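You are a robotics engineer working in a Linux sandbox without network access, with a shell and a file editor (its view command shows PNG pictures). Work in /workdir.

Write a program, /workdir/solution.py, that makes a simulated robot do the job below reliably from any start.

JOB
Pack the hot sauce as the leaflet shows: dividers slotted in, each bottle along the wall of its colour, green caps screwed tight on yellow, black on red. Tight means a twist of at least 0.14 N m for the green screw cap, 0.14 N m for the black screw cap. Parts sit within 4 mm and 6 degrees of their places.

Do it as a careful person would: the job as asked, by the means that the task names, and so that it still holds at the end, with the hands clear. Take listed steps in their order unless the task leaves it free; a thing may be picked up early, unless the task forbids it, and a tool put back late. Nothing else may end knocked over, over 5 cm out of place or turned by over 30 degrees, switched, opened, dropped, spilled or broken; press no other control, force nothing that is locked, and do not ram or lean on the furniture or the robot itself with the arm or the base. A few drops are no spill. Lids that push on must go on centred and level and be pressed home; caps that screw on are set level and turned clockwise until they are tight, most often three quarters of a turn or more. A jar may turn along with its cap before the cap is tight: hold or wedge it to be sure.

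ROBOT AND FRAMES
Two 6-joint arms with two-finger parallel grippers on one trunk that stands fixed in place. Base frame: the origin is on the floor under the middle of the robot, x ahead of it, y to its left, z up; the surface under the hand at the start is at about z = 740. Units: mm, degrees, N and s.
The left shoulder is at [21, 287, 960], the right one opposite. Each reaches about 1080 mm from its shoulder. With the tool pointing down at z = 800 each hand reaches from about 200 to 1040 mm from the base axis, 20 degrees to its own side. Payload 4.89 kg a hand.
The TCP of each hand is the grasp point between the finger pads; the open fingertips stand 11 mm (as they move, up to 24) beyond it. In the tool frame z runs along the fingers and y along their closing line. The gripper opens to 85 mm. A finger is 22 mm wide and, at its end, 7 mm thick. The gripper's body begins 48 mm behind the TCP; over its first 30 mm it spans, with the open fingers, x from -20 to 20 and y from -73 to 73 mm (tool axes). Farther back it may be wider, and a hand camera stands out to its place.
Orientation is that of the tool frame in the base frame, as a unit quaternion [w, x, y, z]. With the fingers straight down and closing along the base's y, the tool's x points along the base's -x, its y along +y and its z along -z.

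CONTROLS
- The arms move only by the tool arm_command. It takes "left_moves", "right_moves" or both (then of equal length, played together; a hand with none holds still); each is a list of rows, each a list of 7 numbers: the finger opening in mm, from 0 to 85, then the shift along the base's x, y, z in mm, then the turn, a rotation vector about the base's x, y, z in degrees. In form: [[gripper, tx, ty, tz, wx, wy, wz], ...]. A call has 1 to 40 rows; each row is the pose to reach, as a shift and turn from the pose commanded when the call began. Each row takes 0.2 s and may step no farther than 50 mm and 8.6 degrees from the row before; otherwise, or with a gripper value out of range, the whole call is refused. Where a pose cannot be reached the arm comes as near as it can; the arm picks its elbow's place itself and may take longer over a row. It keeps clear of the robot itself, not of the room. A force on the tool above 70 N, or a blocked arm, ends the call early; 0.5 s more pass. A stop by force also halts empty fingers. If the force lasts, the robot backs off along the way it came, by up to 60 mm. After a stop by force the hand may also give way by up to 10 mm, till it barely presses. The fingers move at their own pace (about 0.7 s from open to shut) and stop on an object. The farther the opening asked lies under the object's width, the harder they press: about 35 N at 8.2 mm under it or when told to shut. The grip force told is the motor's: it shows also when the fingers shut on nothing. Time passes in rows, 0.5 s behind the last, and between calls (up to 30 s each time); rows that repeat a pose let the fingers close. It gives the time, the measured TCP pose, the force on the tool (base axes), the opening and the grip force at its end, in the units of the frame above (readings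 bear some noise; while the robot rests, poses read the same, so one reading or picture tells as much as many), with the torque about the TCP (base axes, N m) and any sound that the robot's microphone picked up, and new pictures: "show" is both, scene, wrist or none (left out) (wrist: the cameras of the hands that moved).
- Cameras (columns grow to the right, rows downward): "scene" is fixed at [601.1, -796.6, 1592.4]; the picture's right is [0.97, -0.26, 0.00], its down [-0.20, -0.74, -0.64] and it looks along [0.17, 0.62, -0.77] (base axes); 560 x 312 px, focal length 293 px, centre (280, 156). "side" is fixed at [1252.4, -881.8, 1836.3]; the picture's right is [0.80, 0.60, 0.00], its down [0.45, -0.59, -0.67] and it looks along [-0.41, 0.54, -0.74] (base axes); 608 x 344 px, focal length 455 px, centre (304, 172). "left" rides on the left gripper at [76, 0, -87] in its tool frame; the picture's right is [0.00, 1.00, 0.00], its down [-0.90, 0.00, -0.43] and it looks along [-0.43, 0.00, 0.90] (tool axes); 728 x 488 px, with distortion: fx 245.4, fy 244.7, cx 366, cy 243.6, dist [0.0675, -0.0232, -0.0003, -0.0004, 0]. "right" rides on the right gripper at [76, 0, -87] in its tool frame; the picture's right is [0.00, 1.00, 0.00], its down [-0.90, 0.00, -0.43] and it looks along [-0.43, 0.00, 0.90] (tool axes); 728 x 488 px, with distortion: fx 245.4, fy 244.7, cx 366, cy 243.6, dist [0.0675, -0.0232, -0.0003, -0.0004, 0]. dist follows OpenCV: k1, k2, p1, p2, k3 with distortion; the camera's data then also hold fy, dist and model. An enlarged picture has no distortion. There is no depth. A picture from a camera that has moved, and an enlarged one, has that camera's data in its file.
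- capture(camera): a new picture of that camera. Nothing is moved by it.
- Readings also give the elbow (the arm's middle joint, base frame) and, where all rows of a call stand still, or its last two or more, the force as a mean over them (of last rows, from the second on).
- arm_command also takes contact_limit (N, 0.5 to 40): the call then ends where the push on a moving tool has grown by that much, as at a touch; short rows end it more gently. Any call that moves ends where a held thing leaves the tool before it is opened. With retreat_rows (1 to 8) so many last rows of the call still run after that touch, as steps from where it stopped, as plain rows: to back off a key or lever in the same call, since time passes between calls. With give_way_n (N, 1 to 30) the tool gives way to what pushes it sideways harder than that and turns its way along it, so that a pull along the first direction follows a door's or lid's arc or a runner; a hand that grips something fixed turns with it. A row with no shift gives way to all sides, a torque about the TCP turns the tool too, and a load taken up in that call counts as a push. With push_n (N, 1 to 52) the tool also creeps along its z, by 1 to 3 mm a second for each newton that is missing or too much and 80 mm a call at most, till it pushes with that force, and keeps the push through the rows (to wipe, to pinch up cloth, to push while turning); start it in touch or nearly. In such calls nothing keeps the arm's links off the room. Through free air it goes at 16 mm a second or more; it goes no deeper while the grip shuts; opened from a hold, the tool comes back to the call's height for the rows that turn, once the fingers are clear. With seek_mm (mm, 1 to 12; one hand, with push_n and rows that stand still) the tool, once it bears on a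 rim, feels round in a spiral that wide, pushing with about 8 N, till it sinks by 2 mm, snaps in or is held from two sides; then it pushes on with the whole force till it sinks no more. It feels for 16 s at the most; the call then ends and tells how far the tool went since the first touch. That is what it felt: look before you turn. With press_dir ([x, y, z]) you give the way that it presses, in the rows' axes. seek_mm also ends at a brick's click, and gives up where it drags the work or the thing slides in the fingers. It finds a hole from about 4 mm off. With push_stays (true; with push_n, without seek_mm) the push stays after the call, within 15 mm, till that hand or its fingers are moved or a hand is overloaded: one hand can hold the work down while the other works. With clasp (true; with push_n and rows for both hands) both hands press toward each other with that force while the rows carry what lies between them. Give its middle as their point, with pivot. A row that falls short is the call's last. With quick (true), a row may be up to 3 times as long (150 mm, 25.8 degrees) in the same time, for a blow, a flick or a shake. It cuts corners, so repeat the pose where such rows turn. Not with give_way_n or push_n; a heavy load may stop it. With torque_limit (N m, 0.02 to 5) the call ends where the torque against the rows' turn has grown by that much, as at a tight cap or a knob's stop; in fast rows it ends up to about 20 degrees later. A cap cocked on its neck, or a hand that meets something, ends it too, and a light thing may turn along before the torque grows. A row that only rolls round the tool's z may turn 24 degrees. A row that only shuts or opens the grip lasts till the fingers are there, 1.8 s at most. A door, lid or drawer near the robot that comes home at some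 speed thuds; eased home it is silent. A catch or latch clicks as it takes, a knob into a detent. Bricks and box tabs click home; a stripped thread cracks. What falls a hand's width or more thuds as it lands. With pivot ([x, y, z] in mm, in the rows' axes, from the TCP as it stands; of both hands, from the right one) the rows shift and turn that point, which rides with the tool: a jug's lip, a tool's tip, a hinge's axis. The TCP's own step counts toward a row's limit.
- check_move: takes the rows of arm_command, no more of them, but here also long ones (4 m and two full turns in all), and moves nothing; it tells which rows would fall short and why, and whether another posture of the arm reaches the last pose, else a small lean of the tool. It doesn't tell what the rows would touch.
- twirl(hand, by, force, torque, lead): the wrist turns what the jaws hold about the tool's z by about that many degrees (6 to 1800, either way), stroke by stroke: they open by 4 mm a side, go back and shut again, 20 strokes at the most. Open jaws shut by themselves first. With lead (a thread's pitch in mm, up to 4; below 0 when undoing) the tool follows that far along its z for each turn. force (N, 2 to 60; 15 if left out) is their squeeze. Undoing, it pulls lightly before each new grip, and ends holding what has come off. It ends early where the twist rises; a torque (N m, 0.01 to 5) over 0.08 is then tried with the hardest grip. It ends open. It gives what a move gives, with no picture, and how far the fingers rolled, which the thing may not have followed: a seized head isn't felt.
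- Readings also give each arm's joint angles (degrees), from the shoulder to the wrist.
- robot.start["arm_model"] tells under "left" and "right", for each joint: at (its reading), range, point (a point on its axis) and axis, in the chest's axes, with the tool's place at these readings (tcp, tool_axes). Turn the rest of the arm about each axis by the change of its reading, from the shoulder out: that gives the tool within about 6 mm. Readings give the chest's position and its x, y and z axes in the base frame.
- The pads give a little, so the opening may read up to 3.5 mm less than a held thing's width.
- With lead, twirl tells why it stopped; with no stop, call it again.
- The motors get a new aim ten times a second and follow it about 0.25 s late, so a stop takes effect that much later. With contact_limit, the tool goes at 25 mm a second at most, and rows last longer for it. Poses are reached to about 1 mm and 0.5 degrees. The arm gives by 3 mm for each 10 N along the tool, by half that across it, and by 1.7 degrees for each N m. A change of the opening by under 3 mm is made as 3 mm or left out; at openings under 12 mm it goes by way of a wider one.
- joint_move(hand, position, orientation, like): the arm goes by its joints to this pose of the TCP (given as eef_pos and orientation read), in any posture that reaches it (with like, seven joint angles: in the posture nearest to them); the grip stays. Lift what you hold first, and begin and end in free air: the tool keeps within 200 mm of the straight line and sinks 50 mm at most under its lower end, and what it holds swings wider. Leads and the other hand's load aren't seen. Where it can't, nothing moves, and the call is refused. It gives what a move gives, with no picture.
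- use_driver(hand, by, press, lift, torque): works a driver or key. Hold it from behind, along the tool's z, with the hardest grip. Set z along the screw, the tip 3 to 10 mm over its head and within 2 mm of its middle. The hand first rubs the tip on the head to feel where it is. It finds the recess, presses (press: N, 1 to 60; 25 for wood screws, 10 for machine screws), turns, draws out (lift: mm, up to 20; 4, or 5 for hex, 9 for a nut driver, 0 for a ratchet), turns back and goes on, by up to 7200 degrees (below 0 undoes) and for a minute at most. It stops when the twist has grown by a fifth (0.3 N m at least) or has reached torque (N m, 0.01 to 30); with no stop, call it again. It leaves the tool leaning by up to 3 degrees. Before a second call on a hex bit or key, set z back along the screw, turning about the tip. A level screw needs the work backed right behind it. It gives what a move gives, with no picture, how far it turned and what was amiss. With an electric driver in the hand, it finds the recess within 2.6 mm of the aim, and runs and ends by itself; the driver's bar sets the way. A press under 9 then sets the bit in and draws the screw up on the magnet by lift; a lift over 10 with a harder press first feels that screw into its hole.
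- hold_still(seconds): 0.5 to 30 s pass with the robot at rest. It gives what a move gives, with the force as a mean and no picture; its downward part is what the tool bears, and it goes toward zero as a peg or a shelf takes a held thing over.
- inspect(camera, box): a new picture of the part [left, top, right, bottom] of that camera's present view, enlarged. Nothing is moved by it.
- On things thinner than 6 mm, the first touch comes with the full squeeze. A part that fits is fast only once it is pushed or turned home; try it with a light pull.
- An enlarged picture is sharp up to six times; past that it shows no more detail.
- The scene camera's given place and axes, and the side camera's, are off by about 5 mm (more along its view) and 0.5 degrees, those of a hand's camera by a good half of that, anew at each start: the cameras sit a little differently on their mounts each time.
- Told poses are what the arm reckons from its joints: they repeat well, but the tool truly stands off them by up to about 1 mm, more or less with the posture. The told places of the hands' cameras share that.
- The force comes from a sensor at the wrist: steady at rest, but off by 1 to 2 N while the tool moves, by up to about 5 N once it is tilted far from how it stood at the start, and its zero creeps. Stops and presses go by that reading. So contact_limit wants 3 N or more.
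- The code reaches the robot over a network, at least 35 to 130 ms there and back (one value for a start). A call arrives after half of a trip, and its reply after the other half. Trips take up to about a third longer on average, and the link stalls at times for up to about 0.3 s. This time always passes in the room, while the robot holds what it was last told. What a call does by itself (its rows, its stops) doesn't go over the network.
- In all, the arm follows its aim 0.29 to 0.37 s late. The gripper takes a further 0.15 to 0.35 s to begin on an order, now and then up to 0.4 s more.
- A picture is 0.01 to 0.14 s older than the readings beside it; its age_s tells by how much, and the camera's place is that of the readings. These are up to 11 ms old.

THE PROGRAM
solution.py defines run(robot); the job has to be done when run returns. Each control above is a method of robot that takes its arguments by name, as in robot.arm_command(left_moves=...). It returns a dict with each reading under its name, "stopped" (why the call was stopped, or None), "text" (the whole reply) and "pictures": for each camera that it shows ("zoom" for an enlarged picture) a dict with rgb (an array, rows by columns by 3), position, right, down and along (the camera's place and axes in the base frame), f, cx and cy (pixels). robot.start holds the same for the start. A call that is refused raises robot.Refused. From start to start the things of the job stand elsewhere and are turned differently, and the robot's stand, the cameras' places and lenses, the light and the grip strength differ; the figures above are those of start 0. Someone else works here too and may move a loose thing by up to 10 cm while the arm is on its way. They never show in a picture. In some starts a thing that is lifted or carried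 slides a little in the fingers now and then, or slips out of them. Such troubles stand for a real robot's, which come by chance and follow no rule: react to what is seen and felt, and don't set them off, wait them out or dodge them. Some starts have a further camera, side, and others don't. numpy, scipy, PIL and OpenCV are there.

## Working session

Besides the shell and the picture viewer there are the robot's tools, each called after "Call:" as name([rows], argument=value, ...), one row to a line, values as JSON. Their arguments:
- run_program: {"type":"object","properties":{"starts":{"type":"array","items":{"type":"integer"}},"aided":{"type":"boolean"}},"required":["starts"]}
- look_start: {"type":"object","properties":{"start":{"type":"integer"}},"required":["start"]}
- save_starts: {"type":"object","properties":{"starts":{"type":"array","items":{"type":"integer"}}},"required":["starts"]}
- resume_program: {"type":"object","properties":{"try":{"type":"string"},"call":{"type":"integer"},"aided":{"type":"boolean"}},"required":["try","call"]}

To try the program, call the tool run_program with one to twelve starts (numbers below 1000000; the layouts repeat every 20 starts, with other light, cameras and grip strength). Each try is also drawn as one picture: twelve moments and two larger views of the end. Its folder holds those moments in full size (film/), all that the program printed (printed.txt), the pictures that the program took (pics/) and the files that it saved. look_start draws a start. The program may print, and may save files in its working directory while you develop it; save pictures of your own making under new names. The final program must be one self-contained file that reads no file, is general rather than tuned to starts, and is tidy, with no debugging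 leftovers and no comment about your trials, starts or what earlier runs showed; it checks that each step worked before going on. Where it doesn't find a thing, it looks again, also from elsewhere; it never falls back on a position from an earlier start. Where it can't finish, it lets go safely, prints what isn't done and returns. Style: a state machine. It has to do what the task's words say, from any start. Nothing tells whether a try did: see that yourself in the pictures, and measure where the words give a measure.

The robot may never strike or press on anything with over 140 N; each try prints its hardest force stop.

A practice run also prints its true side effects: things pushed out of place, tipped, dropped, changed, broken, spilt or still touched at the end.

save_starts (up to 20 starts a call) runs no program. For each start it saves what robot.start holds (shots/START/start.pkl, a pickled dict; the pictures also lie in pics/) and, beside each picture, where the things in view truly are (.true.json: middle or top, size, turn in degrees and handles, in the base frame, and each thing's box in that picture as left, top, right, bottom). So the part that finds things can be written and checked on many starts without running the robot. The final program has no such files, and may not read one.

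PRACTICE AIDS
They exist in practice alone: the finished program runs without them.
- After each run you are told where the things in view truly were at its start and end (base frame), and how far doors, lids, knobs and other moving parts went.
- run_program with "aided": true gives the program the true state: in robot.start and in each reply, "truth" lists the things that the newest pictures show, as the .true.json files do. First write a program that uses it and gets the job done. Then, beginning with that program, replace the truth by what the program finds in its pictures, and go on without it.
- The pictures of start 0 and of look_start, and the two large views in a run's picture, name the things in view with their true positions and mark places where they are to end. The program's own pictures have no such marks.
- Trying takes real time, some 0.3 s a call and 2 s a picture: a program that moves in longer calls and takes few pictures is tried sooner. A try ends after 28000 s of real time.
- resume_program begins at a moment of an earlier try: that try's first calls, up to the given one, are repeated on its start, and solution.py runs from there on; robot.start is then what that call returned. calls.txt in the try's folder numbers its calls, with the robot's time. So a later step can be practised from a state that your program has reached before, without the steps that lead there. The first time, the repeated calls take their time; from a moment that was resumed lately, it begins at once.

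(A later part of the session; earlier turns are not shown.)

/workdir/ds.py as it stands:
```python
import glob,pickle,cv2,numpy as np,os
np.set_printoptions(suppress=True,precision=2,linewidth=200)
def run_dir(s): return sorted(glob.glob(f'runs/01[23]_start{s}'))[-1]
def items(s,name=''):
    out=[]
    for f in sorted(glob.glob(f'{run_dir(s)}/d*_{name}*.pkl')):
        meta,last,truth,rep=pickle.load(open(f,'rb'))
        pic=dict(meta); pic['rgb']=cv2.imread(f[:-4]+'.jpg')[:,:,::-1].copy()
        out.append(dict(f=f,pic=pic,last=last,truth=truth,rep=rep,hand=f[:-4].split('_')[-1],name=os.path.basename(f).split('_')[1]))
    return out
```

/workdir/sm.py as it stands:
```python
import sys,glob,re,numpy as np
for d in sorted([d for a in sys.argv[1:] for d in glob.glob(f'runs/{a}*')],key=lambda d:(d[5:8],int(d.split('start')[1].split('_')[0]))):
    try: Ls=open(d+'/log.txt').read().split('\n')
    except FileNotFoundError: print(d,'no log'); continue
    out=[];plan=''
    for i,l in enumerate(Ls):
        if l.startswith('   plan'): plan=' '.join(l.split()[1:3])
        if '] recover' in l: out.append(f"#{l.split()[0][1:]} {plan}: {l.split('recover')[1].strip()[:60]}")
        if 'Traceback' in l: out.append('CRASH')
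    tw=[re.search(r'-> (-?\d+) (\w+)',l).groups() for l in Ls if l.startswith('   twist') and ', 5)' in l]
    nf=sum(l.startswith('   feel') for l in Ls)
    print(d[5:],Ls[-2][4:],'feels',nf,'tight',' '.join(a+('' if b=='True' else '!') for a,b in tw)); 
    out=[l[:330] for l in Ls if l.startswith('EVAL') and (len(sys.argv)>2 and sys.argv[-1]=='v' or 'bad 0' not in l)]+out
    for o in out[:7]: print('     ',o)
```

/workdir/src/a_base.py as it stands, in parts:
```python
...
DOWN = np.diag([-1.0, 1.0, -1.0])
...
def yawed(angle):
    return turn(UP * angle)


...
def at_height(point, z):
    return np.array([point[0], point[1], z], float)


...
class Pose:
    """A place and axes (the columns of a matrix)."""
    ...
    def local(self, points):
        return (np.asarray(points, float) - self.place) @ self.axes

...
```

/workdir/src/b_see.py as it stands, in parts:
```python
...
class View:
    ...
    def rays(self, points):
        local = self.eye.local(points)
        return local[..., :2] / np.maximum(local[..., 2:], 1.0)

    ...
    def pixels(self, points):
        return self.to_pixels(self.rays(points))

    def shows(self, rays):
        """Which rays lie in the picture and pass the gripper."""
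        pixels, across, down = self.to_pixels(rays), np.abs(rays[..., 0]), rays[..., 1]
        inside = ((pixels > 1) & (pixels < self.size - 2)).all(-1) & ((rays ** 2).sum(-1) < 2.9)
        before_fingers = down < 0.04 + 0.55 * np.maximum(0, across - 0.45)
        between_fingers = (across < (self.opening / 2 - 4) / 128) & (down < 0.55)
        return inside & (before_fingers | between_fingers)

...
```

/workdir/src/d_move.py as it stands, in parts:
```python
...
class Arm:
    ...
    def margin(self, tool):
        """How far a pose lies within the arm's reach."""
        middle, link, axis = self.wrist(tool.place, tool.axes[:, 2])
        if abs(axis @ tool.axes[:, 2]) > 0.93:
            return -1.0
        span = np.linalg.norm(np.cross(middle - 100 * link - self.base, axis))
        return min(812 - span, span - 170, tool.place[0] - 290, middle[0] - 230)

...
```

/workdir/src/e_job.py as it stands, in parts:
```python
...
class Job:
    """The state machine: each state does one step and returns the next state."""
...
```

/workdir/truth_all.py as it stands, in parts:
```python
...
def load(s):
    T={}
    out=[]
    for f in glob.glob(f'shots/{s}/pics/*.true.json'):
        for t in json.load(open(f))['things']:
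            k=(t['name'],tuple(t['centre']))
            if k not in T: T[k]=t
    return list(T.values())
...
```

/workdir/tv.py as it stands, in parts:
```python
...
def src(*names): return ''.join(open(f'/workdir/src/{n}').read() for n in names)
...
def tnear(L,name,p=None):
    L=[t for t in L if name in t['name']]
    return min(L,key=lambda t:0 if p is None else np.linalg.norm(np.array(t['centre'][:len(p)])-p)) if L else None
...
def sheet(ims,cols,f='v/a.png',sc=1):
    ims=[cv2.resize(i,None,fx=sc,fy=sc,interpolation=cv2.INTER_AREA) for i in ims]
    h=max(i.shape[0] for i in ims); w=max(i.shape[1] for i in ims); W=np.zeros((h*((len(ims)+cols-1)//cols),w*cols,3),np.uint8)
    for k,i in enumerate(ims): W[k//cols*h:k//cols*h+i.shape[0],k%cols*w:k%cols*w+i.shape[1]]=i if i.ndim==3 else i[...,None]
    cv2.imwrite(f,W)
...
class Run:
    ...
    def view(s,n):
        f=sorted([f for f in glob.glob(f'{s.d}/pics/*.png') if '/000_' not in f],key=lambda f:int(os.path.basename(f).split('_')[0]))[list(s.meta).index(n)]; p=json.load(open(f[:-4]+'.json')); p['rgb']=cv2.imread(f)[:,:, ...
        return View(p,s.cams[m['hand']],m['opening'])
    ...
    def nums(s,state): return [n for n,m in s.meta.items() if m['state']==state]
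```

```bash
cd /workdir
python3 sm.py 022 v | cut -c1-300 | grep -v "within reach"; grep -E "carton|twist|press" runs/022_start16/log.txt | tail -42 | cut -c1-150
```

```text
022_start11 calls 525 t 979.0 pics 161 feels 33 tight 41 46 27
      EVAL bad 3 0.3,-1.0,0.0|0.8,-0.8,0.0|-0.2,-1.1,0.0|2.1,0.0,0.0|-0.8,-0.8,0.0|-2.4,0.9,0.0|0.2,-0.5,0.0|0.2,-0.5,0.0|-0.2,0.5,0.0|2.1,0.0,0.0|-0.8,-0.8,0.0|-2.4,0.9,0.0|246.5,-28.7,-134.0|195.5,-28.7,-134.0|144.5,-28.7,-134.0
      #272 black cap: the black cap is not where it was
022_start12 calls 406 t 805.7 pics 89 feels 40 tight 29 24 35 24 38 62
      EVAL bad 0 -0.1,1.0,0.0|0.4,0.7,0.0|-0.5,0.3,0.0|1.5,1.9,0.0|-0.3,-0.5,0.0|-1.2,-0.9,0.0|1.2,1.9,0.0|-1.6,-1.6,0.0|-1.7,1.0,0.0|1.5,1.9,0.0|-0.3,-0.5,0.0|-1.2,-0.9,0.0|1.2,1.9,0.0|-1.6,-1.6,0.0|-1.7,1.0,0.0
      #71 short divider: the part slipped out of the fingers
022_start13 calls 376 t 648.8 pics 132 feels 15 tight 
      EVAL bad 10 0.8,0.6,0.0|-0.3,0.2,0.0|0.6,1.2,0.0|-0.4,0.8,0.0|0.2,0.3,0.0|-50.8,0.3,0.0|162.0,-167.8,-7.0|111.0,-167.8,-7.0|60.0,-167.8,-7.0|154.2,83.4,-134.0|103.2,83.4,-134.0|52.2,83.4,-134.0|-96.1,-80.0,-134.0|-147.1,-80.0,-134.0|-198.1,-80.0,-134.0
      #69 short divider: the part slipped out of the fingers
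      #172 red bottle: the part slipped out of the fingers
022_start14 calls 373 t 717.8 pics 78 feels 39 tight 45 20 31 27 24 26
      EVAL bad 0 -0.9,0.3,0.0|-0.1,-0.2,0.0|0.1,0.2,0.0|1.1,1.2,0.0|-1.2,0.5,0.0|-1.6,-0.9,0.0|1.0,2.2,0.0|-2.0,-0.4,0.0|-2.1,-0.8,0.0|1.1,1.2,0.0|-1.2,0.5,0.0|-2.0,-1.8,0.0|1.0,2.2,0.0|-2.0,-0.4,0.0|-2.1,-0.8,0.0
022_start15 calls 405 t 790.3 pics 89 feels 40 tight 54 32 21 38 30 36
      EVAL bad 0 -0.9,-0.4,0.0|-0.5,-0.2,0.0|-0.4,-0.2,0.0 t1|-0.3,0.5,0.0|-1.2,-2.1,0.0|-0.6,-0.9,0.0|-1.2,0.1,0.0|-0.7,-0.9,0.0|-1.6,-1.3,0.0|-0.3,0.5,0.0|-1.2,-2.1,0.0|-0.6,-0.9,0.0|-1.2,0.1,0.0|-0.7,-0.9,0.0|-1.6,-1.3,0.0
      #69 short divider: the part slipped out of the fingers
022_start16 calls 382 t 745.8 pics 78 feels 42 tight 38 23 27 28 26 26
      EVAL bad 4 -0.8,1.1,0.0 t1|-0.6,1.1,-1.0 t1|-1.0,1.2,1.0 t1|-0.5,0.9,-1.0 t1|-2.0,0.1,0.0 t1|-2.4,0.2,1.0 t1|-0.3,2.2,-1.0 t1|-3.1,-0.3,0.0 t1|-3.1,1.7,1.0 t1|-1.5,1.0,-1.0 t1|-3.0,0.3,0.0 t1|-4.4,0.5,1.0 t1|-1.3,2.4,-1.0 t1|-5.1,-0.0,0.0 t1|-4.1,1.9,1.0 t1
022_start17 calls 428 t 756.4 pics 145 feels 22 tight 
      EVAL bad 7 0.0,0.0,0.0|0.0,0.2,0.0|-0.0,-0.2,0.0|-1.1,-0.1,0.0|1.1,-0.4,0.0|0.2,-0.4,0.0|-0.6,-0.5,0.0|50.3,1.0,0.0|-0.7,1.0,0.0|304.7,95.5,-134.0|253.7,95.5,-134.0|202.7,95.5,-134.0|-28.3,262.2,-134.0|232.4,82.4,-134.0|181.4,82.4,-134.0
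      #86 short divider: the part slipped out of the fingers
      #137 red bottle: the part slipped out of the fingers
      #245 yellow bottle: the part slipped out of the fingers
022_start18 calls 417 t 711.7 pics 142 feels 21 tight 
      EVAL bad 7 0.0,0.0,0.0|-0.6,-0.2,0.0|-0.3,-0.3,0.0|0.3,1.2,0.0|0.6,1.1,0.0|-0.2,-0.9,0.0|50.7,0.3,0.0|-0.3,0.3,0.0|-0.8,-0.3,0.0|242.1,23.5,-134.0|191.1,23.5,-134.0|140.1,23.5,-134.0|-87.4,-200.3,-134.0|-138.4,-200.3,-134.0|107.2,195.0,-134.0
      #185 yellow bottle: the part slipped out of the fingers
      #215 yellow bottle: the part slipped out of the fingers
022_start19 calls 371 t 738.8 pics 78 feels 39 tight 36 38 28 36 28 29
      EVAL bad 0 -0.8,1.1,0.0|0.2,-0.0,0.0|-1.0,1.2,0.0|0.6,1.7,0.0|-0.7,1.9,0.0|-2.2,1.2,0.0|0.7,2.1,0.0|-1.1,-0.6,0.0|-2.1,1.6,0.0|0.6,1.7,0.0|-0.7,1.9,0.0|-2.2,1.2,0.0|0.7,2.1,0.0|-1.1,-0.6,0.0|-2.1,1.6,0.0
   carton [661.1  12.8 777. ] -167.3 things ['red bottle [ 611. -499.  810.] 0', 'red bottle [ 457. -234.  810.] 0', 'red bottle [380. -58. 810.] 0', 
   carton 0.96 err [0.4 1.  1. ] yaw 0.7 ttilt 1
   carton 0.99 err [0.2 1.4 1. ] yaw 0.5 ttilt 1
   carton 0.99 err [-0.3  1.5  1. ] yaw 0.3 ttilt 1
   carton 0.93 err [0.8 0.4 1. ] yaw -0.2 ttilt 1
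   carton 0.96 err [1.5 0.5 1. ] yaw 0.1 ttilt 1
   carton 0.99 err [0.3 0.3 1. ] yaw -0.1 ttilt 1
   carton 1.0 err [1.3 1.  1. ] yaw 0.3 ttilt 1
   carton 1.0 err [1.4 0.9 1. ] yaw 0.2 ttilt 1
   carton 0.98 err [0.2 0.7 1. ] yaw 0.3 ttilt 1
   twist (320, 20) {'push_n': 10, 'torque_limit': 0.12} -> 320 False z 901.6 F [-0.1  0.1  9.6] Tz 0.030
   twist (200, 20) {'push_n': 10, 'torque_limit': 0.08} -> 200 False z 897.2 F [ 0.9 -0.2 10. ] Tz 0.020
   press F [-5.9 -1.4 26.2] at [627.8 -22.4 893.2] Tz 0.010
   twist (130, 5) {'torque_limit': 0.2} -> 38 True z 893.1 F [-1.5 -0.6  1.3] Tz -0.010
   carton 0.96 err [0.5 1.  1. ] yaw -0.4 ttilt 1
   twist (320, 20) {'push_n': 10, 'torque_limit': 0.12} -> 320 False z 898.0 F [0.4 0.4 9.3] Tz 0.020
   twist (200, 20) {'push_n': 10, 'torque_limit': 0.08} -> 200 False z 898.2 F [-0.4 -1.3  9.2] Tz 0.040
   press F [ 7.9  0.5 26.6] at [710.9  -3.1 897.7] Tz 0.040
   twist (130, 5) {'torque_limit': 0.2} -> 23 True z 897.6 F [2.8 1.1 1.6] Tz -0.080
   carton 0.93 err [1.2 1.2 1. ] yaw 0.4 ttilt 1
   twist (320, 20) {'push_n': 10, 'torque_limit': 0.12} -> 320 False z 900.0 F [-0.3 -0.9  8.4] Tz 0.030
   twist (200, 20) {'push_n': 10, 'torque_limit': 0.08} -> 200 False z 898.6 F [ 0.9 -1.8  7.9] Tz 0.030
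   press F [-8.6 -1.6 27.6] at [680.1  -7.2 897.3] Tz -0.010
   twist (130, 5) {'torque_limit': 0.2} -> 27 True z 895.9 F [-2.1 -1.6  1.1] Tz -0.030
   carton 0.88 err [1.2 0.8 1. ] yaw -0.0 ttilt 1
   twist (320, 20) {'push_n': 10, 'torque_limit': 0.12} -> 320 False z 898.5 F [0.1 1.1 8.1] Tz 0.020
   twist (200, 20) {'push_n': 10, 'torque_limit': 0.08} -> 200 True z 897.5 F [0.7 0.  1.4] Tz 0.000
   press F [ 7.8  0.2 16.1] at [703.3  47.4 898. ] Tz 0.040
   twist (130, 5) {'torque_limit': 0.2} -> 28 True z 897.7 F [2.8 0.9 1.7] Tz -0.060
   carton 0.9 err [1.5 1.6 1. ] yaw 0.2 ttilt 1
   twist (320, 20) {'push_n': 10, 'torque_limit': 0.12} -> 320 False z 900.0 F [1.  1.4 7.1] Tz 0.030
   twist (200, 20) {'push_n': 10, 'torque_limit': 0.08} -> 200 False z 898.4 F [ 0.1 -1.3  8.7] Tz 0.040
   press F [-6.  -0.9 27.8] at [672.4  41.2 896.4] Tz -0.020
   twist (130, 5) {'torque_limit': 0.2} -> 26 True z 896.5 F [-0.2 -1.1  2.8] Tz -0.040
   carton 0.96 err [1.1 1.2 1. ] yaw 0.7 ttilt 1
   twist (320, 20) {'push_n': 10, 'torque_limit': 0.12} -> 319 False z 902.7 F [-0.1 -0.9  9.6] Tz 0.010
   twist (200, 20) {'push_n': 10, 'torque_limit': 0.08} -> 200 False z 898.2 F [ 0.6 -0.6  7.3] Tz 0.010
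   press F [-5.  -2.2 29.2] at [624.2  35.3 896.8] Tz -0.040
   twist (130, 5) {'torque_limit': 0.2} -> 26 True z 896.8 F [-0.6 -1.5  2.7] Tz -0.030
   carton 0.96 err [0.2 0.5 1. ] yaw 0.3 ttilt 1
```

View /workdir/runs/022_start16/film.png

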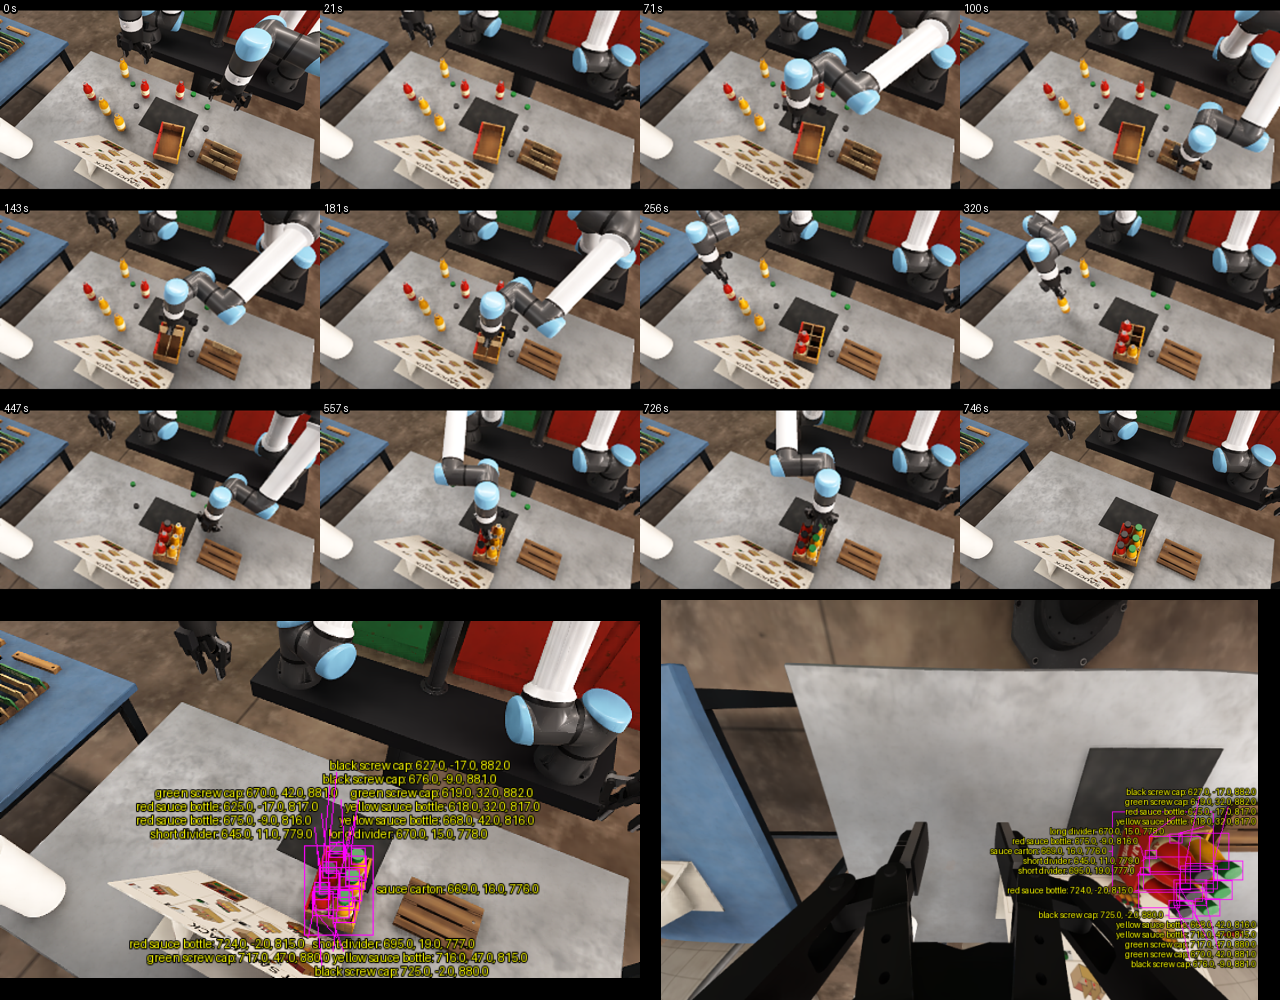

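```bash
cd /workdir && cat > t21.py <<'E'
from tv import *
exec(src('d_move.py','e_job.py'))
import pickle,json
for s in range(20):
    st=pickle.load(open(f'shots/{s}/start.pkl','rb'))
    class R: start=st
    j=Job(R)
    T=[t for f in glob.glob(f'shots/{s}/pics/*.true.json') for t in (lambda d:d if isinstance(d,list) else d.get('things',d))(json.load(open(f)))]
    c=tnear(T,'carton'); C=Pose(c['centre'],yawed(c['yaw']))
    zm={a.name:min(max([z for z in range(860,1300,5) if a.margin(Pose(at_height(C(se.local.place),z),DOWN))>0],default=0) for se in j.seats[3:9]) for a in j.arms}
    print(s,c['centre'],c['yaw'],c.get('tilt'),zm)
E
python3 t21.py
```

```text
0 [729.0, -67.0, 777.0] -143.0 0 {'left': 1010, 'right': 1125}
1 [680.0, -54.0, 777.0] -98.0 0 {'left': 1095, 'right': 1190}
2 [663.0, 5.0, 777.0] -106.0 0 {'left': 1185, 'right': 1155}
3 [722.0, 25.0, 777.0] 87.0 0 {'left': 1115, 'right': 1055}
4 [702.0, 37.0, 777.0] 0.0 0 {'left': 1140, 'right': 1065}
5 [637.0, -64.0, 777.0] 157.0 0 {'left': 1130, 'right': 1245}
6 [594.0, 19.0, 777.0] 106.0 0 {'left': 1250, 'right': 1235}
7 [716.0, 70.0, 777.0] -113.0 0 {'left': 1185, 'right': 985}
8 [687.0, -175.0, 777.0] -40.0 0 {'left': 0, 'right': 1255}
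9 [584.0, -37.0, 777.0] -91.0 0 {'left': 1220, 'right': 1275}
10 [642.0, 134.0, 777.0] -130.0 0 {'left': 1290, 'right': 1035}
11 [799.0, -50.0, 777.0] 164.0 0 {'left': 0, 'right': 970}
12 [620.0, 47.0, 777.0] -92.0 0 {'left': 1250, 'right': 1175}
13 [696.0, -88.0, 777.0] -35.0 0 {'left': 1010, 'right': 1200}
14 [697.0, 62.0, 777.0] 110.0 0 {'left': 1165, 'right': 1075}
15 [600.0, 10.0, 777.0] 158.0 0 {'left': 1240, 'right': 1235}
16 [661.0, 12.0, 776.0] -168.0 1 {'left': 1175, 'right': 1150}
17 [731.0, -30.0, 777.0] 116.0 0 {'left': 1015, 'right': 1135}
18 [630.0, -23.0, 777.0] 56.0 0 {'left': 1215, 'right': 1215}
19 [607.0, 10.0, 777.0] 100.0 0 {'left': 1230, 'right': 1225}
```

```bash
cd /workdir && cat > t22.py <<'E'
from tv import *
ims=[]
for name in ('021_start5','021_start8','022_start13','022_start17','022_start18'):
    R=Run(name); ns=R.nums('survey'); 
    for k in range(0,len(ns),8):
        T=[t for n in ns[k:k+8] for t in R.meta[n]['truth'] if 'bottle' in t['name'] and t['centre'][2]<770]
        if T: break
    t=T[0]; print(name,k,t); c=np.array(t['centre']); V=[R.view(n) for n in ns[k:k+8]]
    V=[v for v in V if v.shows(v.rays(c[None]))[0]]
    print(len(V))
    for v in (V*4)[:4]:
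        p=v.pixels(c[None])[0]; im=cv2.getRectSubPix(np.ascontiguousarray(v.raw[:,:,::-1]),(130,100),(float(p[0]),float(p[1])))
        ims.append(cv2.resize(im,None,fx=2,fy=2,interpolation=cv2.INTER_CUBIC))
sheet(ims,4)
E
python3 t22.py | cut -c1-330
```

```text
021_start5 0 {'name': 'yellow sauce bottle', 'centre': [818.0, -203.0, 763.0], 'size': [45.0, 45.0, 140.0], 'yaw': -20.0, 'tilt': 90, 'foot_top_z': [732.0, 793.0]}
6
021_start8 8 {'name': 'red sauce bottle', 'centre': [877.0, -340.0, 763.0], 'size': [45.0, 45.0, 140.0], 'yaw': -142.0, 'tilt': 90, 'foot_top_z': [732.0, 793.0]}
5
022_start13 8 {'name': 'red sauce bottle', 'centre': [936.0, -347.0, 763.0], 'size': [45.0, 45.0, 140.0], 'yaw': -69.0, 'tilt': 90, 'foot_top_z': [734.0, 791.0]}
6
022_start17 16 {'name': 'yellow sauce bottle', 'centre': [534.0, -442.0, 763.0], 'size': [45.0, 45.0, 140.0], 'yaw': -15.0, 'tilt': 90, 'foot_top_z': [735.0, 790.0]}
3
022_start18 8 {'name': 'yellow sauce bottle', 'centre': [379.0, -200.0, 762.0], 'size': [45.0, 45.0, 140.0], 'yaw': -158.0, 'tilt': 90, 'foot_top_z': [732.0, 793.0]}
4
```

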